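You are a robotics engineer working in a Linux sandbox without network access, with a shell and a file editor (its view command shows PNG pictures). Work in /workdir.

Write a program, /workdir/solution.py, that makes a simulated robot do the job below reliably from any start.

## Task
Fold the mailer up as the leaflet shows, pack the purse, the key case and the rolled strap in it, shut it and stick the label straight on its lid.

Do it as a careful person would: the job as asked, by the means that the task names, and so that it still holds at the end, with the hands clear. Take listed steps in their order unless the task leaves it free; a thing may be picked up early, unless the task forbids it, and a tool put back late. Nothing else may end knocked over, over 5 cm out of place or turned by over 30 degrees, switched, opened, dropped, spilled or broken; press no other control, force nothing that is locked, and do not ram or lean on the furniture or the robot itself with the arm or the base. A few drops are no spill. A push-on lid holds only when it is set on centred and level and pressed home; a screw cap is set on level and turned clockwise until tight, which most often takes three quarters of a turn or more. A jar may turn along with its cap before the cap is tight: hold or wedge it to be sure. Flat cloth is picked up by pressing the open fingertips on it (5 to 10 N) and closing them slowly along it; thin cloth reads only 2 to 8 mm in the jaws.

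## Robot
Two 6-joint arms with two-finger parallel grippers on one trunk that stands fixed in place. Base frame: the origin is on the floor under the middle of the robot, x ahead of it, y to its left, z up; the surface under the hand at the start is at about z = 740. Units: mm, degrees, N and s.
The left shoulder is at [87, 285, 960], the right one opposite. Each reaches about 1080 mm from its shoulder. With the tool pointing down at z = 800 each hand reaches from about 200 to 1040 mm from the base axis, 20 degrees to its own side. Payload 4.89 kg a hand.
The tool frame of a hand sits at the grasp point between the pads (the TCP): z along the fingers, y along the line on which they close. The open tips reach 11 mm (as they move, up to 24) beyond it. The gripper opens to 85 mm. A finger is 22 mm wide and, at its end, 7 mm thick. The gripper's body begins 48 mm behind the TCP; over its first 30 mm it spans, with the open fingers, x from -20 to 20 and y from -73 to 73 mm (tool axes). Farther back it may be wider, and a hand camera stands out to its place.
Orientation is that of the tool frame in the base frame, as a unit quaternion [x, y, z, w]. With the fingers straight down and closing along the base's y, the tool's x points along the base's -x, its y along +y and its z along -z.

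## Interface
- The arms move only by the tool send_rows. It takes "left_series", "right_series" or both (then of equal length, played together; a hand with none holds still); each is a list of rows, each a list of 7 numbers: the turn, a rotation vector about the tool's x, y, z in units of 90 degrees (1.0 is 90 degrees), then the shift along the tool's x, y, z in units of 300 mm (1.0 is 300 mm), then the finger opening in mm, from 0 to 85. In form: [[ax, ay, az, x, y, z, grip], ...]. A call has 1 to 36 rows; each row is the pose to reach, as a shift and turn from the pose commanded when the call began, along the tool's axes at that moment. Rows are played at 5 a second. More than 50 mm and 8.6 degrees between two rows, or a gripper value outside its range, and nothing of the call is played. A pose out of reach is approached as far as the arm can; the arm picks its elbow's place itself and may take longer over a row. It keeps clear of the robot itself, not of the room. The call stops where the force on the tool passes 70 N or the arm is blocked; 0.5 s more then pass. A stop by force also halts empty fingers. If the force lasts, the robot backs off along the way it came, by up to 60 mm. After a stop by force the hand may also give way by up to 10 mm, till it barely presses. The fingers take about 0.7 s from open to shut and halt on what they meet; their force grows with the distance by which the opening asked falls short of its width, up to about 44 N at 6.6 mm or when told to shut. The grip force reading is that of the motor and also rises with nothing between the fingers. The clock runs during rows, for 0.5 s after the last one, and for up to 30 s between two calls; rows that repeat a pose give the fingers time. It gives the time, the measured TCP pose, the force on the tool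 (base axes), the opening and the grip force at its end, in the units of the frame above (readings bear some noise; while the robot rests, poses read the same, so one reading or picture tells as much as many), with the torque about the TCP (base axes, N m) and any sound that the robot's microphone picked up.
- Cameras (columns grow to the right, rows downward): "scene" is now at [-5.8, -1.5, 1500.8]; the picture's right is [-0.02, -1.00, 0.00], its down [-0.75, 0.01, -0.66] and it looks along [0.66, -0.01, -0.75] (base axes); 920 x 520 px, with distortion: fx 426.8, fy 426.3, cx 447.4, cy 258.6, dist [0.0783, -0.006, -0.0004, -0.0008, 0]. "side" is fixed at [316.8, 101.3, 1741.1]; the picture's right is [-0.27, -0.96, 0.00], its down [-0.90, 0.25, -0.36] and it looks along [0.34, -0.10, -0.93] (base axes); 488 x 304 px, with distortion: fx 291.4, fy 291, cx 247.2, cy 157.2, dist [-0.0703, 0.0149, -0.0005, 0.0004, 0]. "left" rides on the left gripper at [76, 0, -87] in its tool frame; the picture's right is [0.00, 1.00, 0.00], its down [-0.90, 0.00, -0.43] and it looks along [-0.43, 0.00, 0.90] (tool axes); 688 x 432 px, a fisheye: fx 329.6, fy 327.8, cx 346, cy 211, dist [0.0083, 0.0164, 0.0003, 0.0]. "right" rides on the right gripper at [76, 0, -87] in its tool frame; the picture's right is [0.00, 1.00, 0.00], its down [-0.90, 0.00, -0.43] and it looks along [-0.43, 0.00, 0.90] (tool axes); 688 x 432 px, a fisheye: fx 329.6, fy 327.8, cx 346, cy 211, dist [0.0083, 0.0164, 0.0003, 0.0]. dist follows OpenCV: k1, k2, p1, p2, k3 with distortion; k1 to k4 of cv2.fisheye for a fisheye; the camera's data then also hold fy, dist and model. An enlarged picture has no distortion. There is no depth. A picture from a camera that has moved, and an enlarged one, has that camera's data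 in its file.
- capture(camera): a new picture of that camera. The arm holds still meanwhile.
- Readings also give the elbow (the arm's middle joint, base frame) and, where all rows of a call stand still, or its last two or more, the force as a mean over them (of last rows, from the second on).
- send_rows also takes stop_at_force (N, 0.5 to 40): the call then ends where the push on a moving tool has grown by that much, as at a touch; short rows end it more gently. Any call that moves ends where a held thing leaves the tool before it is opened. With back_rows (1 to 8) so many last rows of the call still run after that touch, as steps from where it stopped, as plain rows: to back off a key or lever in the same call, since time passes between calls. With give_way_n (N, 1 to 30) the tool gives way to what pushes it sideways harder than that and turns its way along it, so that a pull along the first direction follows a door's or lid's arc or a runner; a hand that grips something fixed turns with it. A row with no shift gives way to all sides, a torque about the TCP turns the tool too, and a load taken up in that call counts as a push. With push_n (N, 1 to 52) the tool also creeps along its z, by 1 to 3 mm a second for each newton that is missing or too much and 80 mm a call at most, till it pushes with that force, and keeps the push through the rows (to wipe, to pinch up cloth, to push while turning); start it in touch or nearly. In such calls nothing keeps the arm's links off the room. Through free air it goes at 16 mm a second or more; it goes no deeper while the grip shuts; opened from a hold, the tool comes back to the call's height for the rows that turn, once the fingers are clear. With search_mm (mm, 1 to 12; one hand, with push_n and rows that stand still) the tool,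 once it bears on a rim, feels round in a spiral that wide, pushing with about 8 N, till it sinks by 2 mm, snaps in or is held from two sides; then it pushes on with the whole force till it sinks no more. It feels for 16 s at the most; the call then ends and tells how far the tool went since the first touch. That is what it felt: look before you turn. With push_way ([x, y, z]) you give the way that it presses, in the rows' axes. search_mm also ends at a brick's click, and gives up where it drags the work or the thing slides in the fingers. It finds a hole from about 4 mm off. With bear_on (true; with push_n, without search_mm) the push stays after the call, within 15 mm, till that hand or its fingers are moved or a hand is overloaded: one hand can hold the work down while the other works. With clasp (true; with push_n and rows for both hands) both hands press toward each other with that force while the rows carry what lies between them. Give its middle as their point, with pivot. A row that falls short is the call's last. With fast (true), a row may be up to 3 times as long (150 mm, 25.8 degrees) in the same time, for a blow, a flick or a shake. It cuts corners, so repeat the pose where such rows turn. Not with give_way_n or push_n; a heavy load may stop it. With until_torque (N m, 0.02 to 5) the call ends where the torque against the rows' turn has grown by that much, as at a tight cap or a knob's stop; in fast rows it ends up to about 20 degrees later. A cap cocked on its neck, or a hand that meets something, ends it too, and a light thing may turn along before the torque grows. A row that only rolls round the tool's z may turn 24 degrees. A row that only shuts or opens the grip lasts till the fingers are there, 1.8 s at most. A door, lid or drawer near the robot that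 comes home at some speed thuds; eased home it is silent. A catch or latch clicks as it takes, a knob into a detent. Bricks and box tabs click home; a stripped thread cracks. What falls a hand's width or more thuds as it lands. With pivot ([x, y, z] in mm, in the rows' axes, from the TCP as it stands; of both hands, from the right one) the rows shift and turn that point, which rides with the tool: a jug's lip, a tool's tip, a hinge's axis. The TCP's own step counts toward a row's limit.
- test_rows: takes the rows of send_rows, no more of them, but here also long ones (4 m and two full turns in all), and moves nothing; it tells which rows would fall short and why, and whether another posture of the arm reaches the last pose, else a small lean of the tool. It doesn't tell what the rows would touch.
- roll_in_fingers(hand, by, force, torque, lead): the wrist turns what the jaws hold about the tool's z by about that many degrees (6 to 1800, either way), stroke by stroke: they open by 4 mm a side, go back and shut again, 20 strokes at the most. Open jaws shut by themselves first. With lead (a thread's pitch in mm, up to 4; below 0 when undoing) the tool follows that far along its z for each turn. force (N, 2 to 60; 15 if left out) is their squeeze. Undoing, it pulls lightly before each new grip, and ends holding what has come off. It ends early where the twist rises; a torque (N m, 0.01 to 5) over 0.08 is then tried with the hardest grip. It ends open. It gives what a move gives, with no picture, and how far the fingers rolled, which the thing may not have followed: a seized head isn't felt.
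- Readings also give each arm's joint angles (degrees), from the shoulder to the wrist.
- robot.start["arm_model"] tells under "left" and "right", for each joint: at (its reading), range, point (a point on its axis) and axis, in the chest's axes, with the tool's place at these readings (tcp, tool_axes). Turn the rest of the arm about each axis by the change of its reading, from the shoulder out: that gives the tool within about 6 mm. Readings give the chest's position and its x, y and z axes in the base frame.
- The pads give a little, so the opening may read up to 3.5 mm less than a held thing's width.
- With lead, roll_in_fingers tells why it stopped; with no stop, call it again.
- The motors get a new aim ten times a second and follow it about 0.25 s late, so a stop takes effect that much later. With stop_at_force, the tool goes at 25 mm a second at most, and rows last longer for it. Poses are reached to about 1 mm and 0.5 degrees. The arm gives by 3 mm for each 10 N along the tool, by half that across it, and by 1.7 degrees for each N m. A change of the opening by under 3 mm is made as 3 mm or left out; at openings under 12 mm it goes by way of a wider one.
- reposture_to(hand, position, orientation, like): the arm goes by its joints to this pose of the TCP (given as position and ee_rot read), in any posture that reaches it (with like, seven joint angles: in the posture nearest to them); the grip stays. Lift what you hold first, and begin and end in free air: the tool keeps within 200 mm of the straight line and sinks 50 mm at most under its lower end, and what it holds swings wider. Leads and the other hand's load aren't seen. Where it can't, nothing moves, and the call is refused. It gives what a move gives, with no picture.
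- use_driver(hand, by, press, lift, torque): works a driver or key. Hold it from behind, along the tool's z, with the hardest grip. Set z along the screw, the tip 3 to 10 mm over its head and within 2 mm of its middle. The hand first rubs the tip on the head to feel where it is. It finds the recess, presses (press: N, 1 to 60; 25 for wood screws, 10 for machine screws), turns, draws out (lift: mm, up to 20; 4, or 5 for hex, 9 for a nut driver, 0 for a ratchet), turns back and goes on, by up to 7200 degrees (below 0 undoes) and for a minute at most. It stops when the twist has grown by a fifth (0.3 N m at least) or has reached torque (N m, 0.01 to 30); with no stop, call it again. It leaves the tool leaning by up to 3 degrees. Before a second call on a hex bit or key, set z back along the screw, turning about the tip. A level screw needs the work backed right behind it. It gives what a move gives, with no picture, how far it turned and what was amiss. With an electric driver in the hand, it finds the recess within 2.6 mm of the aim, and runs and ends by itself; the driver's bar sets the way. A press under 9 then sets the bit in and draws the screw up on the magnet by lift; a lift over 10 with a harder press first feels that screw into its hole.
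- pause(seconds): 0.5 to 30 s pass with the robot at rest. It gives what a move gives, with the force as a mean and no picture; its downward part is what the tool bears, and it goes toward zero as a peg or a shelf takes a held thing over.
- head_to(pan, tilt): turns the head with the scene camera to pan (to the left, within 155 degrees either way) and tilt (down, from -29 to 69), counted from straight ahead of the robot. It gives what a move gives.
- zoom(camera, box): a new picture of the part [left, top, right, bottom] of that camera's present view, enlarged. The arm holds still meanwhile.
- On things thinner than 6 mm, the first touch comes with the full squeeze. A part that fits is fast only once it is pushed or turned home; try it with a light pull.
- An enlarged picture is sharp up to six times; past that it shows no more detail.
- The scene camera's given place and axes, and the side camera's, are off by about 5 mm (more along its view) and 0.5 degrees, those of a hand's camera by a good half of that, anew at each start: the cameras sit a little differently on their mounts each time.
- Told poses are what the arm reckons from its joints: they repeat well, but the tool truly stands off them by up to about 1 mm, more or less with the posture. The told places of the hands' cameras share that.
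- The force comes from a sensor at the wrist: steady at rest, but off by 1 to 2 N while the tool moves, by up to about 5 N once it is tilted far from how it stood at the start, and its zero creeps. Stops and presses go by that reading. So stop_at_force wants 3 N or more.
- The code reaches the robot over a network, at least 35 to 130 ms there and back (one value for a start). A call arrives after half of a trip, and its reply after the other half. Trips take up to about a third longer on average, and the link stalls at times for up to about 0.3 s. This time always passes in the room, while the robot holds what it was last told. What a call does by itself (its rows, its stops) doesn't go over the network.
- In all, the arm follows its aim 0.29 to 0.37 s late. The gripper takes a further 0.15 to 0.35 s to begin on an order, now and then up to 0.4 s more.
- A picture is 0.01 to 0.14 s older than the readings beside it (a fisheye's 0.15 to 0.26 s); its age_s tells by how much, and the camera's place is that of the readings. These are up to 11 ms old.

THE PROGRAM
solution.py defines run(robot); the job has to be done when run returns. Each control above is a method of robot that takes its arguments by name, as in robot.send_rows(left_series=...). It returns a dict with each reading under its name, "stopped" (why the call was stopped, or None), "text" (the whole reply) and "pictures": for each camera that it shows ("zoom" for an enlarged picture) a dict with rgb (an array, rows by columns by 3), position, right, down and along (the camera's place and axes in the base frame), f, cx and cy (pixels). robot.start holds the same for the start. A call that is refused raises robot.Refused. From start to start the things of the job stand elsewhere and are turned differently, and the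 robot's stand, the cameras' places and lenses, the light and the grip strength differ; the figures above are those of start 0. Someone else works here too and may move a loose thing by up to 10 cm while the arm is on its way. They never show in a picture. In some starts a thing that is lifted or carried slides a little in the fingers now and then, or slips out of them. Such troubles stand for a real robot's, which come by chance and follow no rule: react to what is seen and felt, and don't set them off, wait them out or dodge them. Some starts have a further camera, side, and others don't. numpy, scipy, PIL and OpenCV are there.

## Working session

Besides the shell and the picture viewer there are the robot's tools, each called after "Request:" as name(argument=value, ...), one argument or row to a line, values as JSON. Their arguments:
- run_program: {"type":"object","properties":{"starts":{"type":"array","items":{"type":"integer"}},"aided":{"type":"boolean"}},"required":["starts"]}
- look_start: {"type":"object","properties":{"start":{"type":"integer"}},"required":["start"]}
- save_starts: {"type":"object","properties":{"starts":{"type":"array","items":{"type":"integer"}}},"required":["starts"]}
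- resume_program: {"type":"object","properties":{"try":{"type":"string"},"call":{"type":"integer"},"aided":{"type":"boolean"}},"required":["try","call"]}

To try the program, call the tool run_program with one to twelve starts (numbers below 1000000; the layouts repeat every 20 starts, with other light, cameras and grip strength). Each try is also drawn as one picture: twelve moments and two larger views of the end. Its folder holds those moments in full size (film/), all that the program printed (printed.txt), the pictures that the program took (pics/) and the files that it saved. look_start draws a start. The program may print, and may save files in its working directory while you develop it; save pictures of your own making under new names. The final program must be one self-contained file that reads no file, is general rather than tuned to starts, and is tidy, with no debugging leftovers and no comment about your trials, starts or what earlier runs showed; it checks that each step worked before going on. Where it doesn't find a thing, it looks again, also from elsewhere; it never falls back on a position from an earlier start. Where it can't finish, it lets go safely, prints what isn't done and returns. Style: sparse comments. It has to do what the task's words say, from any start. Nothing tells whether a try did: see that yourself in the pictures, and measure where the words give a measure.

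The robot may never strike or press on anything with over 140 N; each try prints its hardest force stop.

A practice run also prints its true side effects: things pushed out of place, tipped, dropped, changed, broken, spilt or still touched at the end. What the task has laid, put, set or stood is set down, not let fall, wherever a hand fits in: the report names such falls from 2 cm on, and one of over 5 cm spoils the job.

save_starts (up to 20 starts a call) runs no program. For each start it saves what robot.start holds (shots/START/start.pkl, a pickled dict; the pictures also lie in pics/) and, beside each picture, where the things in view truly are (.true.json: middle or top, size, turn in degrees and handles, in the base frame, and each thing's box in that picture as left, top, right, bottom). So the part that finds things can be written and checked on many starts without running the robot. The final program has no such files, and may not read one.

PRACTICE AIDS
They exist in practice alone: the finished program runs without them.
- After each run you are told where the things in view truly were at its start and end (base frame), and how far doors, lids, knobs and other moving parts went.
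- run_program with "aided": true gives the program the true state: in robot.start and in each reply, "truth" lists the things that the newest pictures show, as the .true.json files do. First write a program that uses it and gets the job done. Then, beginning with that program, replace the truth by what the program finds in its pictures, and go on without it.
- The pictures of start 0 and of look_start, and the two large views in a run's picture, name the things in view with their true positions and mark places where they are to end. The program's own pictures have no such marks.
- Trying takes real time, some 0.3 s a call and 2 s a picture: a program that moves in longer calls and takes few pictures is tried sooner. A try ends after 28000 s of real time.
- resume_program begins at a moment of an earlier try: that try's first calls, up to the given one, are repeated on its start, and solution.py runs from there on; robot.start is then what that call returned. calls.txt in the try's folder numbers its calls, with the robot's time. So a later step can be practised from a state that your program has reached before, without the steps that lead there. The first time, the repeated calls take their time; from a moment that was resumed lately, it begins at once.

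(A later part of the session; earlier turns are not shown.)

```bash
cd /workdir && cat src/d_view.py src/e_eyes.py
```

```text
# ---------------------------------------------------------------- pictures

# log(red / green) and log(blue / green) of the colours on the table
HUES = {"grey": (0, 0), "green": (-0.38, -0.24), "teal": (-0.5, 0.08), "wood": (0.12, -0.27), "tan": (0.31, -0.55),
        "orange": (0.62, -0.62), "red": (0.9, -0.2), "blue": (-0.27, 0.36)}


class View:
    """A picture with its camera."""

    def __init__(self, picture, tint=(0.0, 0.0)):
        self.rgb, self.tint = picture["rgb"], np.float32(tint)
        self.position = np.array(picture["position"], float)
        self.axes = np.array([picture[k] for k in ("right", "down", "along")], float)
        self.focal = np.array([picture["f"], picture.get("fy") or picture["f"]], float)
        self.centre = np.array([picture["cx"], picture["cy"]], float)
        self.dist, self.fisheye = picture.get("dist"), picture.get("model") == "fisheye"
        self.maps = {}

    def corrected(self, fix):
        """The view with its camera shifted (mm) and turned (degrees) in its own axes."""
        view = copy.copy(self)
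        view.position = self.position + fix[:3] @ self.axes
        view.axes = cv2.Rodrigues(np.radians(fix[3:]))[0] @ self.axes
        return view

    def project(self, points):
        d = (np.asarray(points, float) - self.position) @ self.axes.T
        k = self.dist
        if self.fisheye:
            r = np.hypot(d[..., 0], d[..., 1]) + 1e-9
            t = np.arctan2(r, d[..., 2])
            q = d[..., :2] * (t * (1 + k[0] * t ** 2 + k[1] * t ** 4 + k[2] * t ** 6 + k[3] * t ** 8) / r)[..., None]
        else:
            q = d[..., :2] / np.maximum(d[..., 2:], 1.0)
            if k is not None:
                a, b = q[..., 0], q[..., 1]
                r2 = np.minimum(a * a + b * b, 4)
                s = 1 + k[0] * r2 + k[1] * r2 ** 2 + k[4] * r2 ** 3
                q = np.stack([a * s + 2 * k[2] * a * b + k[3] * (r2 + 2 * a * a),
                              b * s + k[2] * (r2 + 2 * b * b) + 2 * k[3] * a * b], -1)
        return q * self.focal + self.centre

    def sample(self, points, image):
        return pick(image, self.project(points))

    def chroma(self):
        level = np.log(cv2.GaussianBlur(self.rgb.astype(np.float32), (0, 0), 0.7) + 15)
        return level[..., ::2] - level[..., 1:2] - self.tint

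    def likeness(self, colour):
        """0 to 1 for each pixel."""
        if colour not in self.maps:
            if colour == "white":
                level = self.rgb.min(2).astype(np.float32)
                like = (level / np.percentile(level, 99.7) - 0.55) / 0.3
            else:
                own = np.float32(HUES[colour])
                off = self.chroma() - own
                like = np.min([1 + off @ (own - h) / np.sum((own - h) ** 2)
                               for h in np.float32([h for k, h in HUES.items() if k != colour])], 0)
            self.maps[colour] = np.clip(like, 0, 1).astype(np.float32)
        return self.maps[colour]


def pick(image, pixels):
    """Values of an image at an array of pixel places; zero outside it."""
    q = np.clip(pixels, -9, 9999).astype(np.float32)
    out = cv2.remap(image, q if q.ndim == 3 else q.reshape(1, -1, 2), None, cv2.INTER_LINEAR)
    return out.reshape(q.shape[:-1] + out.shape[2:])


def grid(xs, ys, z):
    X, Y = np.meshgrid(xs, ys, indexing="ij")
    return np.stack([X, Y, np.full(X.shape, float(z))], -1)


def paint(shape, outlines):
    mask = np.zeros(shape[:2], np.uint8)
    for outline in outlines:
        cv2.fillPoly(mask, [np.int32(np.clip(outline, -9999, 9999) * 8)], 1, shift=3)
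    return mask


# ---------------------------------------------------------------- shapes, and finding them

def beaded(outline, pitch=3.0):
    """Points along a closed outline."""
    outline = np.array(outline, float)
    return np.vstack([np.linspace(a, b, int(np.linalg.norm(b - a) / pitch) + 1, endpoint=False)
                      for a, b in zip(outline, np.roll(outline, -1, 0))])


def oblong(long, wide, radius=0.1):
    arc = np.radians(np.linspace(0, 90, 7 if radius > 1 else 1))
    return beaded([(s * (long / 2 - radius) + radius * np.cos(a + n * np.pi / 2),
                    t * (wide / 2 - radius) + radius * np.sin(a + n * np.pi / 2))
                   for n, (s, t) in enumerate([(1, 1), (-1, 1), (-1, -1), (1, -1)]) for a in arc], 2.0)


RIMS = {name: beaded(panel[3]) for name, panel in NET.items()}


def placed(place, points):
    return np.asarray(points, float) @ turn(UP, place[2]).T + [place[0], place[1], TABLE]


def prism(outline, *heights):
    """A shape gives its faces in the base frame for a place (x, y, yaw) and an eye."""
    faces = [np.c_[outline, np.full(len(outline), h)] for h in heights]
    return lambda place, eye: [placed(place, face) for face in faces]


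def mailer(folds, free=(), panels=tuple(NET)):
    """The green faces of the mailer; the angles of the free folds follow x, y and yaw in the place."""
    def faces(place, eye):
        now = {**folds, **dict(zip(free, place[3:]))}
        Q, origin = turn(UP, place[2]), placed(place, [0, 0, 0])
        out = []
        for name in panels:
            P, t = panel_pose(name, now)
            P, t = Q @ P, Q @ t + origin
            out.append(RIMS[name] @ P[:, :2].T + t + P[:, 2] * np.sign((eye - t) @ P[:, 2]) * CARD / 2)
        return out
    return faces


def search(view, colour, shape, around, span, yaws, step, height=0.0, alone=True):
    """The place within `span` at which a shape's silhouette best covers a colour, and its score (up to 1)."""
    def cast(faces):
        z = TABLE + height - view.position[2]
        return [(view.position + (f - view.position) * z / (f[:, 2:] - view.position[2]))[:, :2] - around[:2]
                for f in faces]

    outlines = [cast(shape([*around[:2], yaw, *around[3:]], view.position)) for yaw in yaws]
    half = int(max(np.abs(f).max() for faces in outlines for f in faces) / step) + 5
    xs, ys = (np.arange(-n, n + 1) * step for n in (np.broadcast_to(span, 2) / step).astype(int) + half)
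    top = view.sample(grid(around[0] + xs, around[1] + ys, TABLE + height), view.likeness(colour))
    best = (None, -1)
    for yaw, faces in zip(yaws, outlines):
        body = paint((2 * half + 1,) * 2, [f[:, ::-1] / step + half for f in faces])
        band = cv2.dilate(body, np.ones((7, 7), np.uint8)) - body
        scores = cv2.matchTemplate(top, np.float32(body / body.sum() - alone * band / band.sum()), cv2.TM_CCORR)
        _, score, _, (j, i) = cv2.minMaxLoc(scores)
        if score > best[1]:
            best = (np.array([around[0] + xs[i + half], around[1] + ys[j + half], yaw, *around[3:]]), score)
    return best


def find_edges(view, colour, faces, reach):
    """Pairs silhouette points with the colour's edges within `reach` mm. Gives the misfit (mm) as a function of
    the view and the faces, and the number of points looked at."""
    outlines = [view.project(f) for f in faces]
    mask = paint(view.rgb.shape, outlines)
    normals = []
    for q in outlines:
        along = np.roll(q, -1, 0) - np.roll(q, 1, 0)
        across = along[:, ::-1] * [1, -1] / (np.linalg.norm(along, axis=1, keepdims=True) + 1e-9)
        normals.append(across * np.sign(np.sum(across * (q - q.mean(0)))))
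    q, normals = np.vstack(outlines), np.vstack(normals)
    scale = view.focal[0] / np.linalg.norm(faces[0].mean(0) - view.position)
    wide, far = max(2, int(1.2 * scale)), int(reach * scale) + 1
    free = ~pick(mask, q[:, None] + normals[:, None] * np.arange(2, 2 * wide + 3)[:, None]).any(1)
    shown = ((q > 2 * wide) & (q < np.array(mask.shape[::-1]) - 2 * wide)).all(1)
    chosen = np.flatnonzero(free & shown)
    if not len(chosen):
        return (lambda view, faces: np.zeros(0)), 1
    steps = np.arange(-far - wide, far + wide + 1)
    sums = np.cumsum(pick(view.likeness(colour), q[chosen, None] + normals[chosen, None] * steps[:, None]), 1)
    drop = (2 * sums[:, wide:-wide] - sums[:, :-2 * wide] - sums[:, 2 * wide:]) / wide
    offsets = steps[wide:-wide] + 0.5
    peak = np.argmax(drop * (1 - 0.3 * np.abs(offsets) / far), 1)
    weight = np.maximum(drop - 0.6 * drop[np.arange(len(peak)), peak, None], 0)
    weight *= np.abs(np.arange(len(offsets)) - peak[:, None]) <= wide
    good = (drop[np.arange(len(peak)), peak] > 0.35) & (peak > 0) & (peak < len(offsets) - 1)
    kept = chosen[good]
    targets = q[kept] + normals[kept] * (weight[good] @ offsets / weight[good].sum(1))[:, None]
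    return (lambda view, faces: np.sum((view.project(np.vstack(faces)[kept]) - targets) * normals[kept], 1) / scale,
            len(chosen))


def solve(errors, x, pull, soft):
    """Robust least squares; `pull` draws each unknown toward zero."""
    for _ in range(2):
        now = errors(x)
        slopes = np.array([errors(x + d) - now for d in np.eye(len(x)) * 0.01]).T / 0.01
        step = np.zeros(len(x))
        for ease in (8, 4, 2, 1, 1, 1):
            weighted = slopes.T / (1 + ((now + slopes @ step) / (soft * ease)) ** 2)
            step = -np.linalg.solve(weighted @ slopes + np.diag(pull ** 2), weighted @ now + pull ** 2 * x)
        x = x + step
    return x


def refine(view, colour, shapes, place, reaches=(8, 3, 2)):
    """Fits the silhouettes of shapes to a colour's edges. Gives their place and the share of them that fits."""
    def errors(at):
        return np.concatenate([misfit(view, shape(at, view.position)) for shape, misfit in zip(shapes, misfits)])

    place = np.array(place, float)
    for reach in reaches:
        misfits, counts = zip(*(find_edges(view, colour, shape(place, view.position), reach) for shape in shapes))
        place += solve(lambda d: errors(place + d), 0 * place, 0 * place + 0.1, reach / 3)
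    return place, np.sum(np.abs(errors(place)) < 1.2) / sum(counts)


def fold_angle(view, place, folds, name):
    """The angle at which a panel's brown cut edge shows, or None."""
    scale = view.focal[0] / np.linalg.norm(placed(place, UP) - view.position)
    redness = cv2.GaussianBlur(view.chroma()[..., 0], (0, 0), 0.6 * scale)
    lines = cv2.morphologyEx(redness, cv2.MORPH_TOPHAT, np.ones((2 * int(3 * scale) + 1,) * 2, np.uint8))
    lines = cv2.GaussianBlur(np.minimum(lines, 0.4), (0, 0), scale)
    rim = RIMS[name]
    along = np.roll(rim, -1, 0) - rim
    rim = rim[(np.abs(along[:, 0]) > np.abs(along[:, 1])) & (np.abs(rim[:, 1]) > abs(rim[:, 1].mean()))]
    angles = np.arange(-40, 130, 2)
    poses = [panel_pose(name, {**folds, name: angle}) for angle in angles]
    scores = [view.sample(placed(place, rim @ P[:, :2].T + t), lines).mean() for P, t in poses]
    return angles[np.argmax(scores)] if max(scores) > 0.07 else None


class Eyes:
    """Takes pictures, with each camera's mounting error and colour cast taken out."""

    def __init__(self, rig):
        self.rig = rig
        self.fix = {c: np.zeros(6) for c in ("scene", *HANDS)}
        self.tint = {c: np.zeros(2) for c in self.fix}
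        self.whole = {c: View(rig.robot.start["pictures"][c]) for c in self.fix}
        self.mount = {}
        for hand in HANDS:
            p, R = rig.measured(hand)
            self.mount[hand] = R.T @ (self.whole[hand].position - p), self.whole[hand].axes @ R

    def taken(self, camera, reply, key):
        self.rig.note(reply)
        return View(reply["pictures"][key], self.tint[camera]).corrected(self.fix[camera])

    def capture(self, camera):
        reply = self.rig.robot.capture(camera=camera)
        self.whole[camera] = View(reply["pictures"][camera])
        return self.taken(camera, reply, camera)

    def zoom(self, camera, points, margin=20):
        """An enlarged picture of some points in the base frame."""
        whole = self.whole[camera]
        if camera in HANDS:
            p, R = self.rig.measured(camera)
            whole.position, whole.axes = p + R @ self.mount[camera][0], self.mount[camera][1] @ R.T
        around = np.vstack([np.asarray(points) + d for d in np.r_[np.eye(3), -np.eye(3)] * margin])
        q, size = whole.corrected(self.fix[camera]).project(around), np.array(whole.rgb.shape[1::-1])
        low = np.clip(q.min(0), 0, size - 40)
        box = [int(x) for x in (*low, *np.clip(q.max(0), low + 40, size))]
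        return self.taken(camera, self.rig.robot.zoom(camera=camera, box=box), "zoom")

    def balance(self, camera, view, x, y):
        """Takes the bare table round a place as grey."""
        hues = view.sample(grid(x + np.r_[-60:260:8], y + np.r_[-300:300:8], TABLE), view.chroma()).reshape(-1, 2)
        self.tint[camera] = view.tint + np.median(hues[np.abs(hues).max(1) < 0.17], 0)
        view.tint, view.maps = np.float32(self.tint[camera]), {}

    def calibrate(self, looks, place):
        """Fits the mounting errors to views of the flat blank. False where the views disagree."""
        blank, eye, n = mailer({}), looks[0][1].position, len(looks)
        own = [list(self.fix).index(camera) for camera, _ in looks]
        # Unknowns: a small error for each look, one for each mount, the blank's place and each look's edge blur.
        doubt = np.array([[0.6] * 3 + [0.08] * 3] * n + [[5, 5, 8] + [0.5] * 3] + [[2.5] * 3 + [0.3] * 3] * 2)

        def unpack(x):
            fixes = x[:doubt.size].reshape(-1, 6) * doubt
            views = [view.corrected(fixes[i] + fixes[n + own[i]]) for i, (_, view) in enumerate(looks)]
            return views, blank(place + x[doubt.size:-n], eye), fixes[n:]

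        def errors(x):
            views, faces, _ = unpack(x)
            return np.concatenate([misfit(view, faces) + blur for view, misfit, blur in zip(views, misfits, x[-n:])])

        x = np.zeros(doubt.size + 3 + n)
        misfits = []
        for _, view in looks:
            rough = search(view, "green", blank, place, 36, [place[2]], 3, CARD)[0]
            rough = refine(view, "green", [blank], rough, (8, 6))[0]
            misfits.append(find_edges(view, "green", blank(rough, eye), 7)[0])
        for soft in (2, 0.8):
            x = solve(errors, x, np.r_[np.ones(doubt.size), np.full(3 + n, 0.01)], soft)
            views, faces, fixes = unpack(x)
            misfits, counts = zip(*(find_edges(view, "green", faces, 3) for view in views))
        shares = [np.sum(np.abs(misfit(view, faces) + blur) < 1) / count
                  for view, misfit, count, blur in zip(views, misfits, counts, x[-n:])]
        if min(shares) < 0.45 or np.abs(x[:doubt.size]).max() > 4.5:
            return False
        for camera, fix in zip(self.fix, fixes):
            self.fix[camera] = self.fix[camera] + fix
        return True


def table_edge(view, xs, ys):
    """The near edge of the table top as (x where y is 0, slope)."""
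    level = np.log(cv2.cvtColor(view.rgb, cv2.COLOR_RGB2GRAY) + np.float32(5))
    best = (-np.inf, None)
    for slope in np.arange(-0.07, 0.07, 0.003):
        points = grid(xs, ys - ys.mean(), TABLE)
        points[..., 0] += slope * points[..., 1]
        across = view.sample(points + [0, ys.mean(), 0], level)
        rise = np.median(across[4:] - across[:-4], axis=1)
        if rise.max() > best[0]:
            best = (rise.max(), (xs[rise.argmax() + 2] - slope * ys.mean(), slope))
    return best[1]
```

```bash
cd /workdir && cat src/g_job.py
```

```text
# ---------------------------------------------------------------- the job

Item = namedtuple("Item", "colour outline height width turn spot lean tilt")
ITEMS = {
    "purse": Item("red", oblong(53.5, 46.5, 5), 17, 50, 90, (-38, -14), 0, 9),
    "key case": Item("blue", oblong(70.5, 32.8, 5), 16, 72, 0, (0, 33), -25, 0),
    "rolled strap": Item("tan", oblong(50, 50, 25), 20, 52, None, (35, -15), 0, -9),
}
BOARD, FEEDER = 9, 75
LABEL = oblong(80, 46)
# name: colour, shape, height at which it is sought, least score
THINGS = {"board": ("wood", prism(oblong(130, 260), BOARD), BOARD, 0.25),
          "label": ("white", prism(LABEL, FEEDER), FEEDER, 0.55),
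          **{name: (item.colour, prism(item.outline, BOARD + 3, BOARD + item.height), 20, 0.33)
             for name, item in ITEMS.items()}}
STILL = [(None,)] * 3


def check(condition, complaint):
    if not condition:
        raise Trouble(complaint)


class Job:
    def __init__(self, robot):
        self.robot = robot
        self.rig = Rig(robot)
        self.eyes = Eyes(self.rig)
        self.folds = {}
        self.locked = set()
        self.holder = 0
        self.edge = None
        self.places = {}

    # ------------------------------------------------------------ looking

    def in_table_frame(self, paths):
        place = self.rig.place
        self.rig.set_frame(0, 0, -90)
        try:
            self.rig.move(paths)
        finally:
            self.rig.set_frame(*place)

    def park(self):
        rig = self.rig
        rig.move({h: [([*rig.tip(h)[:2], max(rig.tip(h)[2], 240)],)] for h in HANDS})
        self.in_table_frame({h: [([s * 420, 540, 310], stance(), 0)] for s, h in HAND.items()})

    def views(self):
        """Pictures of the whole table, each taken from another place than the last."""
        yield self.eyes.capture("scene")
        for s, hand in HAND.items():
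            self.in_table_frame({hand: [([s * 170, 600, 310], stance(), 85), *STILL]})
            view = self.eyes.capture(hand)
            self.park()
            yield view

    def find(self, name, colour, shape, height, least, yaws=np.arange(-180, 0, 4)):
        for view in self.views():
            place, score = search(view, colour, shape, np.array([680, 0, 0]), (350, 620), yaws, 4, height)
            if score > least:
                return place
        raise Trouble(f"the {name} is nowhere to be seen")

    def find_all(self, names):
        self.park()
        self.rig.set_frame(*self.find("mailer", "green", mailer(self.folds), CARD, 0.4, np.arange(-180, 180, 4)))
        self.look()
        self.places = {name: self.find(name, *THINGS[name]) for name in names}

    def look(self):
        """Makes the mailer's present place the frame, and measures those of its big folds that are still loose."""
        free = [name for name in ("front", "back", "left outer", "right outer", "tuck", "lid")
                if name in self.folds and name not in self.locked]
        shapes = [mailer(self.folds, free), *[mailer(self.folds, free, ["front"])] * ("front" in self.folds)]
        prior = np.r_[self.rig.place, [self.folds[name] for name in free]]
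        for _ in range(3):
            view = self.eyes.zoom("scene", np.vstack(shapes[0](prior, UP))[::10], 45)
            rough = search(view, "green", shapes[0], prior, 120, prior[2] + np.arange(-30, 31, 3), 4, CARD)[0]
            place, share = max((refine(view, "green", shapes, p) for p in (prior, rough)), key=lambda fit: fit[1])
            moved, prior = np.linalg.norm(place[:2] - prior[:2]), place
            if moved < 25:
                break
        self.share = share
        check(share > 0.3, "the mailer doesn't look as it should")
        self.rig.set_frame(*place[:3])
        self.folds.update(zip(free, place[3:]))
        return view

    def expect(self, name, usual, least):
        """Checks that a fold has stayed, by its cut edge."""
        self.folds[name] = usual
        angle = fold_angle(self.look(), self.rig.place, self.folds, name)
        self.angle = angle
        check(angle is not None and angle >= least, f"the {name} fold hasn't stayed")

    def survey(self):
        rig, eyes = self.rig, self.eyes
        self.park()
        eyes.balance("scene", eyes.capture("scene"), 600, 0)
        self.find_all(())
        place = rig.place
        points = np.vstack(mailer({})(place, UP))[::10]
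        looks = [("scene", eyes.zoom("scene", points))]
        x, y = np.clip(placed(place, [0, 53, 0])[:2], (480, -60), (640, 60))
        for s, hand in HAND.items():
            for roll in (s, -s):
                self.in_table_frame({hand: [([84 * roll - y, x, 230], stance(90 * roll), 85), *STILL]})
                looks.append((hand, eyes.zoom(hand, points)))
            eyes.balance(hand, looks[-1][1], *place[:2])
            looks[-2][1].tint = looks[-1][1].tint
            self.park()
        check(eyes.calibrate(looks, place), "the cameras don't agree on the blank's place")
        rough = table_edge(eyes.capture("scene"), np.arange(300, place[0] - 50, 1.5), np.arange(-600, 600, 5.0))[0]
        view = eyes.zoom("scene", [[rough, y, TABLE] for y in (-330, 330)], 30)
        self.edge = table_edge(view, rough + np.arange(-15, 15, 0.5), np.arange(-330, 330, 3.0))
        self.find_all(THINGS)

    # ------------------------------------------------------------ placing the mailer

    def room(self, cloud, place):
        """Clearance between points in the mailer's frame and the things on either side."""
        points, board, label = placed(place, cloud) - UP * TABLE, self.places["board"], self.places["label"]
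        feeder = np.r_[placed(label, [0, 48, 0])[:2], label[2]]
        return min((np.abs((points - [*at[:2], 0]) @ turn(UP, at[2])) - half).max(1).min()
                   for at, half in ((board, (65, 130, BOARD)), (board, (40, 115, 30)), (feeder, (60, 71, FEEDER + 1))))

    def spot(self, inset, way, wanted, near, skews=(0,)):
        """A place `inset` from the table's edge and close to y = `near` with room for the mailer and a hand's way."""
        x, slope = self.edge
        cloud = np.vstack([card_points(self.folds), swept(way)])
        cloud = cloud[cloud[:, 2] < FEEDER + wanted]

        def merit(option):
            skew, place = option
            return min(self.room(cloud, place), wanted) - 0.3 * abs(skew) - 0.02 * abs(place[1] - near)
        return max([(skew, np.array([x + inset + slope * y, y, skew - 90 - np.degrees(slope)]))
                    for y in np.arange(-140, 180, 4) for skew in skews], key=merit)[1]

    def square(self):
        """Slides the blank under the fingertips of both hands until its front wall overhangs the table's edge."""
        rig = self.rig
        goal = self.spot(80.5, back_way()[:8], 20, np.clip(rig.place[1], -30, 90))
        for _ in range(7):
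            shift, spin = rig.local(goal)
            if abs(shift[0]) < 7 and abs(shift[1]) < 3 and abs(spin) < 1.5:
                return
            rig.move({h: [([s * 125, 0, 95], stance(0, 0, -12), 0)] for s, h in HAND.items()})
            self.look()
            shift, spin = rig.local(goal)
            rig.move({h: [([s * 125, 0, z], stance(0, 0, -12)) for z in (70, 20, 6, 6)] for s, h in HAND.items()})
            rig.move({h: [(None,)] * 5 for h in HANDS}, push_n=10, push_way=-UP)
            n = int((np.linalg.norm(shift) + 2.3 * abs(spin)) / 12) + 2
            steps = [(shift * f, turn(UP, spin * f)) for f in 1.2 * np.r_[1:n + 1, n] / n]
            rig.move({h: [(t + Q @ rig.tip(h), Q @ rig.attitude(h)) for t, Q in steps] for h in HANDS},
                     push_n=10, push_way=-UP)
            rig.move({h: [(rig.tip(h) + UP * 10,), (rig.tip(h) + UP * 90,)] for h in HANDS})
            rig.set_frame(*goal)
            self.look()
        raise Trouble("the blank can't be squared up")

    def aside(self, s):
        return [s * 200, -80, 130], stance(), 0

    def release(self):
        s, self.holder = self.holder, 0
        if s:
            tip = self.rig.tip(HAND[s])
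            self.rig.go(HAND[s], (tip, None, 10), (tip + [0, -2, 0], None, 28), *STILL[1:], (tip + [s * 15, -4, 70],),
                        self.aside(s))

    def hold(self, s, u=45, height=22, lean=15, opening=44):
        """Pinches the front wall with one hand and leaves the other free."""
        if self.holder == s:
            return
        rig, hand = self.rig, HAND[s]
        rig.go(hand, self.aside(s))
        self.release()
        self.look()
        at = np.array([s * u, -54, height])
        rig.go(hand, (at + [s * 15, -5, 75], stance(90 * s, lean * s), opening), (at + [0, (24 - opening) / 5, 0],),
               (at, None, 10), (at, None, 0), *STILL)
        check(0.8 < rig.width(hand) < 6, "the front wall isn't between the fingers")
        self.holder = s

    def carry(self, goal):
        """Slides the mailer along by its front wall."""
        rig, s = self.rig, self.holder
        for _ in range(4):
            shift, spin = rig.local(goal)
            if abs(shift[0]) < 6 and abs(shift[1]) < 3 and abs(spin) < 2.5:
                return
            Q = turn(UP, spin)
            slipped = rig.move({h: [(shift + Q @ rig.tip(h), Q @ rig.attitude(h)), *STILL[1:]] for h in HANDS},
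                               step=20, swing=4, carrying=True)
            check(not slipped and rig.width(HAND[s]) > 0.8, "the mailer slipped from the fingers")
            rig.set_frame(*goal)
            self.look()
        raise Trouble("the mailer doesn't follow the hand")

    def make_room(self, s, way, near=None, skews=(0,)):
        """Has the other hand hold the mailer at the table's edge, where one hand can go a way."""
        self.hold(-s)
        self.carry(self.spot(26.5, way, 14, self.rig.place[1] if near is None else near, skews))

    # ------------------------------------------------------------ folding

    def crease_back(self):
        """The lid can't be picked off the table, so the floor is tipped up instead and then rocked down."""
        rig = self.rig
        self.square()
        rig.go("right", *under(floor_way(0), 95)[:2])
        rig.press("left", -20, 88, stance(-90, -10, 16), 25)
        rig.go("right", under(floor_way(0), 0)[2], *map(floor_way, np.r_[0:86:5, 88, 80:29:-10]),
               (floor_way(30)[0] + [0, -50, 0],))
        rig.lift("left", 110)
        rig.go("left", ([-45, 35, 110], stance()),
               *[(about_back(a, np.array([-45, 22, CARD])) + UP * (3 + 9 * np.sin(np.radians(a))),)
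                 for a in np.r_[56:-1:-7, 0]])
        rig.bear("left", 25)
        rig.lift("left", 70)
        rig.move({h: [self.aside(s)] for s, h in HAND.items()})
        self.folds["back"] = 35
        self.look()
        check(self.folds["back"] > 29, "the back crease hasn't taken")

    def fold_front(self):
        rig, way = self.rig, front_way()
        self.square()
        rig.go("right", *under(way[0], 70)[:2])
        rig.press("left", -45, 22, stance(0, -12), 40)
        rig.go("right", under(way[0], 0)[2], *way)
        rig.wait(10)
        rig.go("right", *way[-2:7:-2], (way[7][0] + [0, -30, 30],), ([130, -100, 130], stance(0, 20, -20)))
        rig.lift("left", 90)
        self.expect("front", 86, 76)

    def fold_back(self):
        rig, way = self.rig, back_way()
        start, R = way[0]
        rig.go("right", ([170, 0, 170], R), ([170, 100, 170],), (start + [70, 0, 50],))
        rig.press("left", -175, 0, stance(-90, -12), 35)
        rig.go("right", (start + [35, 0, 0],), *way)
        rig.wait(12)
        rig.go("right", *way[-4:17:-1], *way[15:5:-2], (way[7][0] + [90, 0, 20],), ([200, -20, 170], stance()),
               self.aside(1))
        rig.lift("left", 110)
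        self.folds["back"] = 88
        self.look()
        check(self.folds["back"] > 80, "the back wall doesn't stand")

    def fold_front_ear(self, s):
        way = front_ear_way(s)
        self.make_room(s, way)
        self.rig.go(HAND[s], *way, self.aside(s))
        self.expect(SIDE[s] + " front ear", 85, 72)

    def fold_back_ear(self, s):
        self.make_room(s, back_ear_way(s, 85), skews=(-12, -6, 0, 6, 12))
        self.rig.go(HAND[s], *back_ear_way(s, min(self.folds["back"], 88) - 2), self.aside(s))
        self.expect(SIDE[s] + " back ear", 85, 72)

    def stand_back(self, s):
        """Folding its ears leans the back wall out; it is pressed upright again by a wing."""
        self.hold(-s)
        R = stance(0, 25 * s)
        way = sweep(SIDE[s] + " wing", "back", np.r_[min(self.folds["back"], 85) - 15:88:6, 88], (s * 114, 180), R)
        out = way[0][0] + [s * 55, 0, 10]
        self.rig.go(HAND[s], ([s * 175, 20, 125], R), (out,), *way, *way[-3::-2], (out,), ([s * 175, 20, 125],),
                    self.aside(s))
        self.look()
        check(81 < self.folds["back"] < 93, "the back wall isn't upright")

    def raise_side(self, s):
        # Where the table is near, the wrist clears its own shoulder only close to the middle.
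        near = s * max(s * self.rig.place[1], 425 - self.edge[0])
        self.make_room(s, raise_way(s), near)
        self.rig.go(HAND[s], *raise_way(s), self.aside(s))
        self.folds[SIDE[s] + " outer"] = 38
        self.look()
        check(self.folds[SIDE[s] + " outer"] > 31, "the side hasn't stayed up")

    def roll_in(self, s):
        rig, hand = self.rig, HAND[s]
        self.make_room(s, roll_way(s))
        rig.clicks = 0
        rig.go(hand, *roll_way(s))
        rig.go(hand, astride(s, 44, -3, 10, out=97), astride(s, 36, -7, 22, out=96), astride(s, 26, -12, 32),
               astride(s, 17.5, -14, 35), (None,), step=5, swing=3)
        rig.go(hand, astride(s, 13, 0, 30), astride(s, 13, 0, 24), astride(s, 9.5, 0, 24, 7), *STILL[1:],
               step=5, swing=3)
        rig.go(hand, astride(s, 9.5, 0, 53, 7), step=3)
        rig.go(hand, astride(s, 9.5, 0, 46, 7), astride(s, 9.5, 0, 46, 24), (None,), astride(s, 9.5, 0, -25, 24))
        check(rig.clicks, "the tabs haven't clicked home")
        rig.go(hand, ([s * 86, 0, 75], stance(0, 8 * s), 0), ([s * 86, 0, 61],), (None,))
        rig.go(hand, *STILL * 10, push_n=20, push_way=-UP)
        rig.go(hand, (rig.tip(hand) + UP * 40,), self.aside(s))
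        side = [name for name in ERECT if name.startswith(SIDE[s])]
        self.folds.update(dict.fromkeys(["front", *side], 90))
        self.locked.update(["front", *side])
        self.look()

    def set_back(self):
        self.hold(self.holder or 1)
        self.carry(self.spot(max(70, 500 - self.edge[0]), wing_way(-1) + wing_way(1), 45, 10))
        self.release()
        self.find_all(self.places)

    # ------------------------------------------------------------ packing

    def resting_height(self, place):
        board = self.places["board"]
        if (np.abs(np.r_[place[:2] - board[:2], 0] @ turn(UP, board[2]))[:2] < (65, 130)).all():
            return BOARD
        return CARD if (np.abs(self.rig.local(place)[0][:2]) < (85, 53)).all() else 0

    def sight(self, camera, item, place, rest):
        """An item's place as seen near where it is expected, and the share of its outline that fits."""
        shape = prism(item.outline, rest + 2.5, rest + item.height)
        view = self.eyes.zoom(camera, placed(place, [[0, 0, rest]]), 110)
        rough = search(view, item.colour, shape, place, 110, np.arange(-180, 0, 6), 2.5, rest + 10)[0]
        return refine(view, item.colour, [shape], rough, (5, 4, 3))

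    def pack(self, name):
        rig, item = self.rig, ITEMS[name]
        place = self.places[name]
        rest = self.resting_height(place)
        level_grip = stance(0, 0, item.lean)
        gate = ([-215, -25, 105], level_grip)
        rig.go("left", (gate[0] + UP * 40, level_grip))
        for _ in range(3):
            at, yaw = rig.local(place)
            at[2] = rest + 6 - 0.04 * item.lean
            R = turn(UP, 0 if item.turn is None else wrap(yaw + item.turn, 180)) @ level_grip
            rig.go("left", (at + UP * 85, R, min(85, item.width + 24)), *STILL[1:])
            before, (place, share) = place, self.sight("left", item, place, rest)
            check(share > 0.4, f"the {name} isn't where it was")
            if np.linalg.norm(place[:2] - before[:2]) < 12:
                break
        at[:2], yaw = rig.local(place)[0][:2], rig.local(place)[1]
        R = turn(UP, 0 if item.turn is None else wrap(yaw + item.turn, 180)) @ level_grip
        rig.go("left", (at + UP * 55, R), (at + UP * 25,))
        check(not rig.go("left", (at,), stop_at_force=8), f"the fingers came down on the {name}")
        rig.go("left", (None, None, item.width - 9), *STILL)
        check(abs(rig.width("left") - item.width + 2) < 6, f"the {name} isn't between the fingers")
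        # Tilting about the outer edge sets that edge down first and keeps the hand off the side wall.
        T = turn([0, 1, 0], item.tilt)
        edge = np.array([item.spot[0] + np.sign(item.tilt) * (item.width / 2 - 4), item.spot[1], CARD])
        to = edge + T @ ([*item.spot, at[2] - rest + CARD] - edge)
        over = [to[0] * 0.7, min(to[1], -10), 100]
        slipped = rig.go("left", (at + UP * 30,), (at + UP * 85,), gate, (over, T @ level_grip),
                         (to + [-to[0] * 0.15, 0, 30],), carrying=True)
        check(not slipped and rig.width("left") > item.width - 8, f"the {name} slipped from the fingers")
        rig.go("left", (to + UP * 6,), (to - UP * 4,), stop_at_force=4)
        rig.go("left", (rig.tip("left") + UP, None, rig.width("left") + 6), *STILL, (to + T @ UP * 30,),
               (over + UP * 10, level_grip), (None, None, 85), *STILL[1:])
        place, share = self.sight("left", item, np.r_[placed(rig.place, [*item.spot, 0])[:2], 0], CARD)
        self.seen = rig.local(place), share
        rig.go("left", gate)
        self.look()
        del self.places[name]

    # ------------------------------------------------------------ shutting

    def hold_packed(self, s):
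        self.hold(s, u=28, height=28, lean=20, opening=30)

    def fold_tuck(self):
        rig = self.rig
        self.hold_packed(-1)
        self.look()
        rig.go("right", (*on_tuck(0, 75), 40), on_tuck(0), (None, None, 10), (None, None, 0), *STILL)
        check(0.8 < rig.width("right") < 6, "the tuck flap isn't between the fingers")
        rig.go("right", *map(on_tuck, np.r_[np.linspace(0, 92, 14), np.linspace(85, 50, 6)]), (None, None, 24),
               *STILL[1:], on_tuck(50, 70))
        rig.go("right", ([200, 0, 200], stance(), 0))
        self.expect("tuck", 42, 33)

    def fold_wing(self, s):
        rig, way = self.rig, wing_way(s)
        self.hold_packed(-s)
        self.look()
        start, R = way[0]
        rig.go(HAND[s], ([s * 190, 0, 150], R, 0), (start + [s * 55, 15, 10],), (start + [0, 10, 0],), *way)
        rig.wait(4)
        rig.go(HAND[s], *way[-3:5:-2], (way[6][0] + [s * 50, 0, 20],), self.aside(s))
        self.expect(SIDE[s] + " wing", 95, 90)

    def shut(self):
        rig, way = self.rig, shut_way()
        self.release()
        self.look()
        R = stance(-90, -32, 38)
        stop = touching("back", ERECT, (0, 90), R)
        rig.move({"right": [([60, -40, 240], stance(90, 0, 10), 40), (way[0][0] + [0, 8, 25], way[0][1])],
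                  "left": [([-190, 20, 130], None, 0), ([-170, 120, 110], R), (stop + [-25, 22, 15],),
                           (stop + [0, 5, 0],), (stop + [0, -4, 0],)]})
        rig.go("right", *way, step=10)
        rig.go("right", on_lid(70, -22, 66), *STILL[1:], step=3)
        rig.go("right", on_lid(80, -24, 70), on_lid(90, -26, 72), on_lid(95, -26, 72), step=5)
        rig.wait(10)
        tip = rig.tip("right")
        rig.move({"right": [(tip + UP * 8,), (tip + [0, -10, 40],), self.aside(1)],
                  "left": [(stop + [-25, 22, 15],), ([-170, 120, 130],), self.aside(-1)]})
        self.folds.update({"back": 90, "lid": 90, "tuck": 92, "left wing": 92, "right wing": 92})
        self.locked.update(["back", "tuck"])
        self.expect("front", 90, 80)
        check(self.folds["lid"] > 85, "the lid isn't down")

    # ------------------------------------------------------------ labelling

    def take_label(self):
        """Pinches the edge that overhangs the feeder and peels it up. Gives the skew of the fingers on it."""
        rig, shape = self.rig, prism(LABEL, FEEDER)
        rough = self.find("label", *THINGS["label"])
        place, share = refine(self.eyes.zoom("scene", placed(rough, [[0, 0, FEEDER]]), 70), "white", [shape], rough)
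        check(share > 0.6, "the label isn't clear to see")
        rig.set_frame(*place)
        at, up = np.array([0, -9, FEEDER - 3.0]), [0, 23, FEEDER] + turn([1, 0, 0], -32) @ [0, -33, 0]
        rig.go("right", ([0, -20, 160], stance(90, 0, -40), 30))
        for skew in (0, -12, 12, -24, 24, -36, 36):
            R = level(32, skew)
            way = [(at - R[:, 2] * 30, R), (at - R[:, 2] * 12,), (at,), (None,)]
            rows = rig.series("right", rig.rows("right", [*way, (up,), (up + [0, -5, 25],)], 150, 25))
            if "fall short" not in self.robot.test_rows(right_series=rows)["text"]:
                break
        else:
            raise Trouble("the label is out of reach")
        rig.go("right", *way)
        rig.go("right", (at + [0, 1, 9],), (up - UP * 3, None, 10), *STILL[1:], step=4)
        rig.go("right", (up, None, 0), *STILL)
        rig.go("right", (up + [0, -5, 25],), (up + [0, -5, 40],), step=8)
        return skew

    def stick_label(self):
        rig = self.rig
        self.park()
        self.look()
        box = rig.place
        try:
            skew = self.take_label()
        finally:
            rig.set_frame(*box)
        R, far = level(30, skew), np.array([20, 25, LID_TOP])
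        touch, low = far + turn([1, 0, 0], -30) @ [0, -33, 0], far + [0, -30.5, 9.5]
        hold = far + [0, -12, 3]
        rig.move({"right": [(touch + UP * 60, R), (touch + UP * 12,), *STILL[1:]],
                  "left": [([-100, 80, 150], stance(0, 0, 30), 44), (hold + [0, 35, 45],)]})
        self.eyes.zoom("scene", placed(box, [far]), 70)
        rig.go("right", (touch,), (low,), (None,), step=2)
        rig.go("left", (hold + UP * 14,), (hold + UP * 3,), (None,))
        rig.bear("left", 10)
        rig.go("right", (low + [0, -2.5, 4.3], None, 10), *STILL)
        rig.shift("right", [0, -24, 3], step=3)
        rig.go("right", ([30, -40, 110],), ([170, -40, 150], stance(90, 10), 0))
        rig.lift("left", 75)
        for v in (2, -13):
            rig.go("left", ([20, v, 75], stance()), ([20, v, LID_TOP + 3],), (None,))
            rig.bear("left", 10, 4)
            rig.lift("left", 75)
        rig.go("left", ([-90, 0, 90], stance(-90, -20), 0), ([-90, 0, 65],), (None,))
        rig.bear("left", 18)
        for v in (17, 2, -13):
            rig.go("right", ([-12, v, 80], stance(0, 12)), ([-12, v, LID_TOP + 3],), (None,))
            rig.go("right", *[(None,)] * 4, ([52, v, LID_TOP + 3],), step=8, push_n=8, push_way=-UP)
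            rig.lift("right", 80)
        rig.go("right", self.aside(1))
        rig.lift("left", 130)
        self.park()
        self.look()

    # ------------------------------------------------------------ the whole

    def steps(self):
        return [("survey the table", self.survey),
                ("crease the back", self.crease_back),
                ("fold up the front wall", self.fold_front),
                ("fold up the back wall", self.fold_back),
                ("fold in the right front ear", self.fold_front_ear, 1),
                ("fold in the right back ear", self.fold_back_ear, 1),
                ("fold in the left front ear", self.fold_front_ear, -1),
                ("fold in the left back ear", self.fold_back_ear, -1),
                ("stand the back wall upright", self.stand_back, -1),
                ("raise the left side", self.raise_side, -1),
                ("raise the right side", self.raise_side, 1),
                ("roll in the right side", self.roll_in, 1),
                ("roll in the left side", self.roll_in, -1),
                ("move the box back from the edge", self.set_back),
                *[(f"pack the {name}", self.pack, name) for name in ITEMS],
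                ("fold the tuck flap", self.fold_tuck),
                ("fold the right wing", self.fold_wing, 1),
                ("fold the left wing", self.fold_wing, -1),
                ("shut the lid", self.shut),
                ("stick on the label", self.stick_label)]
```

```bash
cd /workdir && cat src/f_ways.py dev/devkit.py dev/mk.sh dev/sum.py
```

```text
# ---------------------------------------------------------------- the ways of the fingertips

WALLS = {"front": 90, "back": 90}
ERECT = {**WALLS, **{f"{side} {part}": 90 for side in SIDE.values()
                     for part in ("front ear", "back ear", "outer", "top", "inner")}}
LID_TOP = 56.3


def sweep(name, hinge, angles, at, R, folds=None, **contact):
    """Follows a panel round a crease; `at` and `R` may depend on the angle."""
    def get(value, angle):
        return value(angle) if callable(value) else value
    return [(touching(name, {**(folds or {}), hinge: a}, get(at, a), get(R, a), **contact), get(R, a)) for a in angles]


def about_back(angle, point):
    crease = np.array([0, 54, CARD / 2])
    return crease + turn([-1, 0, 0], angle) @ (point - crease)


def under(start, rise):
    """From beyond the table's edge to just under the card that overhangs it."""
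    p, R = start
    return [(p + [0, -36, rise], R, 0), (p + [0, -32, 0], R), (p + [0, 0, -5], R)]


def floor_way(angle):
    R = stance(0, -10 + angle / 6, -36 + angle / 5)
    return about_back(angle, touching("front", {}, (55, -97), turn([1, 0, 0], angle) @ R)), R


def front_way():
    return sweep("front", "front", np.r_[0:146:8, 151], (50, -97),
                 lambda a: stance(0, np.interp(a, [0, 90], [-10, 8]), np.interp(a, [0, 90, 110, 160], [-36, -40, -40, -25])))


def back_way():
    """Under the raised lid's right side, over the top and down to the back wall itself."""
    rise = sweep("tuck", "back", np.r_[28:131:6], lambda a: (np.interp(a, [40, 90], [64, 50]), 232), stance(0, 40),
                 also=("lid", "right wing"))
    for f in np.arange(1, 9) / 8:
        rise += sweep("back", "back", [128], (50 - 50 * f, 232 - 134 * f), stance(0, 40 - 25 * f, 22 * f),
                      also=("lid", "tuck", "right wing"))
    return rise + sweep("back", "back", np.r_[134:155:5], (0, 98), stance(0, 15, 22))


def low_on_ear(name, folds, R, height, out):
    u, v = np.sign(NET[name][3][0])
    up = height
    for _ in range(3):
        tip = touching(name, folds, (u * out, v * (54 + up)), R)
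        up += height - tip[2]
    return tip, R


def front_ear_way(s):
    name = SIDE[s] + " front ear"
    way = [low_on_ear(name, {**WALLS, name: a}, stance(0, 6 * s), 14, 125) for a in np.r_[-32:171:12.5, 175]]
    p, R = way[0]
    return [(p + [s * 50, -10, 80], R, 0), (p + [s * 20, -10, 0], R), *way, *way[-3:7:-2],
            (way[8][0] + [s * 10, 0, 65], R)]


def back_ear_way(s, back):
    """Pushing low keeps the back wall upright; the wrist leans out to pass the wing."""
    name, knots = SIDE[s] + " back ear", [-10, 15, 35, 60, 90, 140]
    way = [low_on_ear(name, {"back": back, name: a},
                      stance(0, s * np.interp(a, knots, [41, 41, 38, 24, 8, 6]),
                             np.interp(a, knots, [8, -3, -15, -23, -18, -13])),
                      np.interp(a, [60, 140], [12, 7.5]), np.interp(a, [30, 70], [128, 126]))
           for a in np.r_[-7:171:12.5, 178]]
    p, R = way[0]
    return [([s * 175, 30, 100], R), *[(p + d, R) for d in ([s * 32, 24, 60], [s * 15, 24, 12], [0, 24, 0])],
            *way, *way[-3:4:-2], (way[5][0] + [s * 20, -20, 60], way[5][1])]


def raise_way(s):
    way = sweep(SIDE[s] + " inner", SIDE[s] + " outer", np.r_[0:91:7.5, 94],
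                lambda a: (s * np.interp(a, [0, 60], [175, 189]), np.interp(a, [0, 60], [-37, -39])),
                lambda a: stance(0, s * np.interp(a, [0, 60], [-12, 0]), np.interp(a, [0, 60], [-36, -40])))
    return [*under(way[0], 70), *way, *way[-3:4:-2], (way[4][0] + [s * 20, -40, 10], way[4][1])]


def roll_way(s):
    """The outer finger stands the side up and tips its inner wall over the ears."""
    side, way = SIDE[s], []
    for outer, over in [(a, 0) for a in range(30, 91, 10)] + [(90, a) for a in range(10, 101, 10)]:
        folds = {side + " outer": outer, side + " top": 0.55 * over, side + " inner": 0.45 * over}
        a, grip = np.radians(outer), np.interp(outer, [40, 80], [15, 55])
        at = s * (207 - 13 * np.sin(a) + 10 * np.cos(a)), np.interp(outer, [60, 90], [-10, -5])
        way.append((touching(side + " inner", folds, at, stance(), grip, finger=s), stance(), grip))
    return [(way[0][0] + [s * 5, -60, 10], stance(), 15), (way[0][0] + [s * 5, 0, 0], stance()), *way]


def astride(s, gap, lean, depth, grip=None, out=94.8):
    """Jaws round a side wall, the outer pad on its top edge at `depth` from the tip."""
    R = stance(0, s * lean)
    return np.array([s * out, -3, 56]) + R[:, 2] * depth + s * R[:, 1] * gap / 2, R, grip or gap


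def on_tuck(angle, back=0):
    """Jaws on the tuck flap. The lid yields backward as the flap comes down, which keeps the wrist off the table."""
    lid = np.interp(angle, [45, 92], [0, -11])
    R = turn([1, 0, 0], lid + angle) @ stance(90, 40)
    return on_panel("tuck", {**ERECT, "lid": lid, "tuck": angle}, 35, 229) - R[:, 2] * back, R


def wing_way(s):
    knots = [-10, 45, 90, 135, 175]
    return sweep(SIDE[s] + " wing", SIDE[s] + " wing", np.r_[-10:167:12, 172], (s * 117, 156),
                 lambda a: stance(0, s * np.interp(a, knots, [12, 25, 33, 29, 22]),
                                  np.interp(a, knots, [18, 10, -4, -25, -36])), ERECT)


def shut_way():
    """One finger bears on the lid, the other curls the tuck in behind the front wall."""
    way = []
    for lid in np.r_[-3, 0:71:5]:
        tuck = np.interp(lid, [-3, 0, 15, 30, 45, 55, 62, 70], [42, 50, 68, 85, 100, 108, 109, 105])
        R = stance(90, 0, np.interp(lid, [0, 15, 30, 45, 55, 70], [14, 14, 10, 0, -9, -22]))
        gap = np.interp(lid, [0, 45], [-1, -4.2])
        way.append((touching("tuck", {**ERECT, "lid": lid, "tuck": tuck}, (0, 242.6), R, 40, 1, gap), R, 40))
    return way


def on_lid(angle, lean, along):
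    R = stance(90, 0, lean)
    return touching("lid", {**ERECT, "lid": angle}, (0, 109 + along), R, 64, -1), R, 64


def level(tilt, skew=0):
    """Fingers along +v and `tilt` below level, one above the other."""
    return turn([1, 0, 0], -tilt) @ turn(UP, skew) @ stance(90, 0, -90)


def swept(way):
    """Points that a shut hand passes through on a way."""
    body = [[x, y, -d] for x, y, d in ((0, 62, 100), (0, -62, 100), (-57, 20, 104), (-57, -20, 104), (0, 38, 125),
                                       (0, -38, 125), (100, 13, 104), (100, -13, 104))]
    hand = np.vstack([finger_points(0, 1)[2::12], finger_points(0, -1)[2::12], finger_points(0, 1)[8::36],
                      finger_points(0, -1)[8::36], body])
    return np.vstack([hand @ R.T + tip for tip, R, *_ in way])


def card_points(folds):
    return np.vstack(mailer(folds)([0, 0, 0], UP * 9999))[::3] - UP * TABLE


import time, pickle, base64, sys, zlib, traceback
np.set_printoptions(precision=1, suppress=True, linewidth=200)
LOG = open('log.txt', 'w')
def log(*a): print(*a, file=LOG, flush=True)
class Counted:
    def __init__(s, robot, n=0): s.r, s.n, s.start, s.Refused, s.truth, s.peak = robot, n, robot.start, robot.Refused, {}, 0
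    def __getattr__(s, k):
        def call(**kw):
            s.n += 1
            out = getattr(s.r, k)(**kw)
            if 'truth' in out and k in ('zoom', 'capture'): s.truth = {t['name']: t for t in out['truth']}; TRUTHS.append((s.n, k, kw.get('camera'), s.truth))
            for l in out['text'].split('\n'):
                if l.startswith('heard') or 'short' in l or (k == 'send_rows' and out.get('stopped') and 'stopped' in l.lower() and not l.startswith('stops so')): log(f'    #{s.n} >', l[:230 if 'short' in l else 90])
            return out
        return call
TRUTHS, LOOKS = [], []
def ab(n): return ''.join(w[0] for w in n.split()[1:]) if n != 'mailer lid' else 'lid'
def hinges(T): return ' '.join(f"{ab(n)}={t['now']:.0f}" for n, t in sorted(T.items()) if 'now' in t and abs(t['now']) > 1.6)
_look = Job.look
def look(self):
    free = [n for n in ("front", "back", "left outer", "right outer", "tuck", "lid") if n in self.folds and n not in self.locked]
    try: return _look(self)
    finally:
        T = self.robot.truth; m = T.get('mailer'); r = self.rig
        err = np.r_[-r.local(np.array([*m['centre'][:2], m['yaw']]))[0][:2], wrap(r.place[2] - m['yaw'])] if m else ''
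        LOOKS.append(dict(n=self.robot.n, step=STEP[0], folds=dict(self.folds), place=r.place, free=free, truth=T, fix=dict(self.eyes.fix), tint=dict(self.eyes.tint), npic=len(TRUTHS)))
        log(f"  look#{self.robot.n} {sys._getframe(1).f_code.co_name} {r.place} err{err} sh{getattr(self,'share',0):.2f}", *[f'{k[0]}~{self.folds[k]:.0f}' for k in free], f"t{m['tilt']}" if m and m['tilt'] else '', '|', hinges(T))
Job.look = look
_move = Rig.move
def move(self, paths, **kw):
    try: return _move(self, paths, **kw)
    finally:
        f = sys._getframe(1)
        while f.f_code.co_name in ('go', 'shift', 'bear', 'press', 'lift', 'in_table_frame'): f = f.f_back
        print(f"#{self.robot.n} t{self.reply['clock']:.0f} {f.f_code.co_name}:{f.f_lineno}", *[f"{h[0].upper()}{self.tip(h, True).round()}F{self.force(h)}w{self.width(h):.1f}" for h in paths], file=MOVES, flush=True)
Rig.move = move
MOVES = open('moves.txt', 'w')
STEP = [0]; STATES = {}
def freeze(job):
    d = {k: v for k, v in job.__dict__.items() if k not in ('robot', 'rig', 'eyes')}
    r = {k: v for k, v in job.rig.__dict__.items() if k != 'robot'}; r['reply'] = {k: v for k, v in r['reply'].items() if k not in ('pictures', 'truth', 'arm_model')}
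    e = {k: v for k, v in job.eyes.__dict__.items() if k not in ('rig', 'whole')}
    w = {c: ({k: x for k, x in v.__dict__.items() if k not in ('rgb', 'maps')}, v.rgb.shape) for c, v in job.eyes.whole.items()}
    return pickle.dumps((job.robot.n, d, r, e, w))
def thaw(robot, blob):
    n, d, r, e, w = pickle.loads(blob)
    job, rig, eyes = Job.__new__(Job), Rig.__new__(Rig), Eyes.__new__(Eyes)
    robot = Counted(robot, n); job.__dict__.update(d, robot=robot, rig=rig, eyes=eyes); rig.__dict__.update(r, robot=robot); eyes.__dict__.update(e, rig=rig, whole={})
    for c, (x, shape) in w.items():
        v = eyes.whole[c] = View.__new__(View); v.__dict__.update(x, rgb=np.zeros(shape, np.uint8), maps={})
    return job
RESUME, LAST = None, 99
def run(robot):
    first, job = (RESUME[0], thaw(robot, zlib.decompress(base64.b64decode(RESUME[1])))) if RESUME else (0, Job(Counted(robot)))
    try:
        for i, (name, step, *args) in enumerate(job.steps()):
            if i < first: continue
            STEP[0] = i; STATES[i] = freeze(job)
            if i > LAST: break
            log(f"== {i} {name} call {job.robot.n} t{job.rig.reply['clock']:.0f}")
            if hasattr(job, 'attempt'):
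                if not job.attempt(name, step, *args): log('GAVE UP'); break
            else: step(*args)
            log('  end', *[(k, job.__dict__.pop(k)) for k in ('angle', 'seen') if k in job.__dict__])
        else: log('DONE', job.rig.reply['clock'])
    except Exception as e:
        log('TROUBLE', job.robot.n, repr(e), traceback.format_exc().split('\n')[-5:-2] if not isinstance(e, Trouble) else '')
        job.eyes.zoom('scene', placed(job.rig.place, [[0, 20, 50]]), 200); log(hinges(job.robot.truth))
    finally:
        pickle.dump(dict(states=STATES, looks=LOOKS, truths=TRUTHS), open('dev.pkl', 'wb'))
#!/bin/bash
# mk.sh [last step] [run folder, first step]
cd /workdir; cat src/*.py dev/devkit.py > solution.py; echo "LAST = ${1:-99}" >> solution.py
if [ -n "$2" ]; then python3 - "$2" "$3" <<'P'
import sys, pickle, base64, zlib
b = pickle.load(open(f'runs/{sys.argv[1]}/dev.pkl', 'rb'))['states'][int(sys.argv[2])]
open('solution.py', 'a').write(f"RESUME = ({sys.argv[2]}, {base64.b64encode(zlib.compress(b))!r})\n"); print('resume at call', pickle.loads(b)[0])
P
fi
[ -f dev/extra.py ] && cat dev/extra.py >> solution.py
python3 -m py_compile solution.py
import sys,glob,re
for d in sorted(glob.glob(f'/workdir/runs/{sys.argv[1]}_*')):
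    L=open(d+'/log.txt').read().split('\n'); E=[[abs(float(x)) for x in m.split()] for m in re.findall(r'err\[([^\]]*)\]','\n'.join(L[3:]))]
    print('##',d.split('/')[-1],'max err',[max(c) for c in zip(*E)],'min share',min(re.findall(r' sh([\d.]+)','\n'.join(L)) or ['-']))
    print(' '.join(re.findall(r"angle', (?:np.int64\()?(\w+)",'\n'.join(L))))
    step=''
    for i,l in enumerate(L):
        if l.startswith('=='): step=l
        if re.search('TROUBLE|GAVE|DONE|short|thud|Trying|limit|blocked|seen',l): print(' ',step[3:22],'|',re.sub(r'array|np.float64','',l)[:260])
    h=[l for l in L if 'liw' in l and 'riw' in l or 'lwt' in l and 'rwt' in l]
    if h: print('  ',h[-1].split('|')[-1])
```

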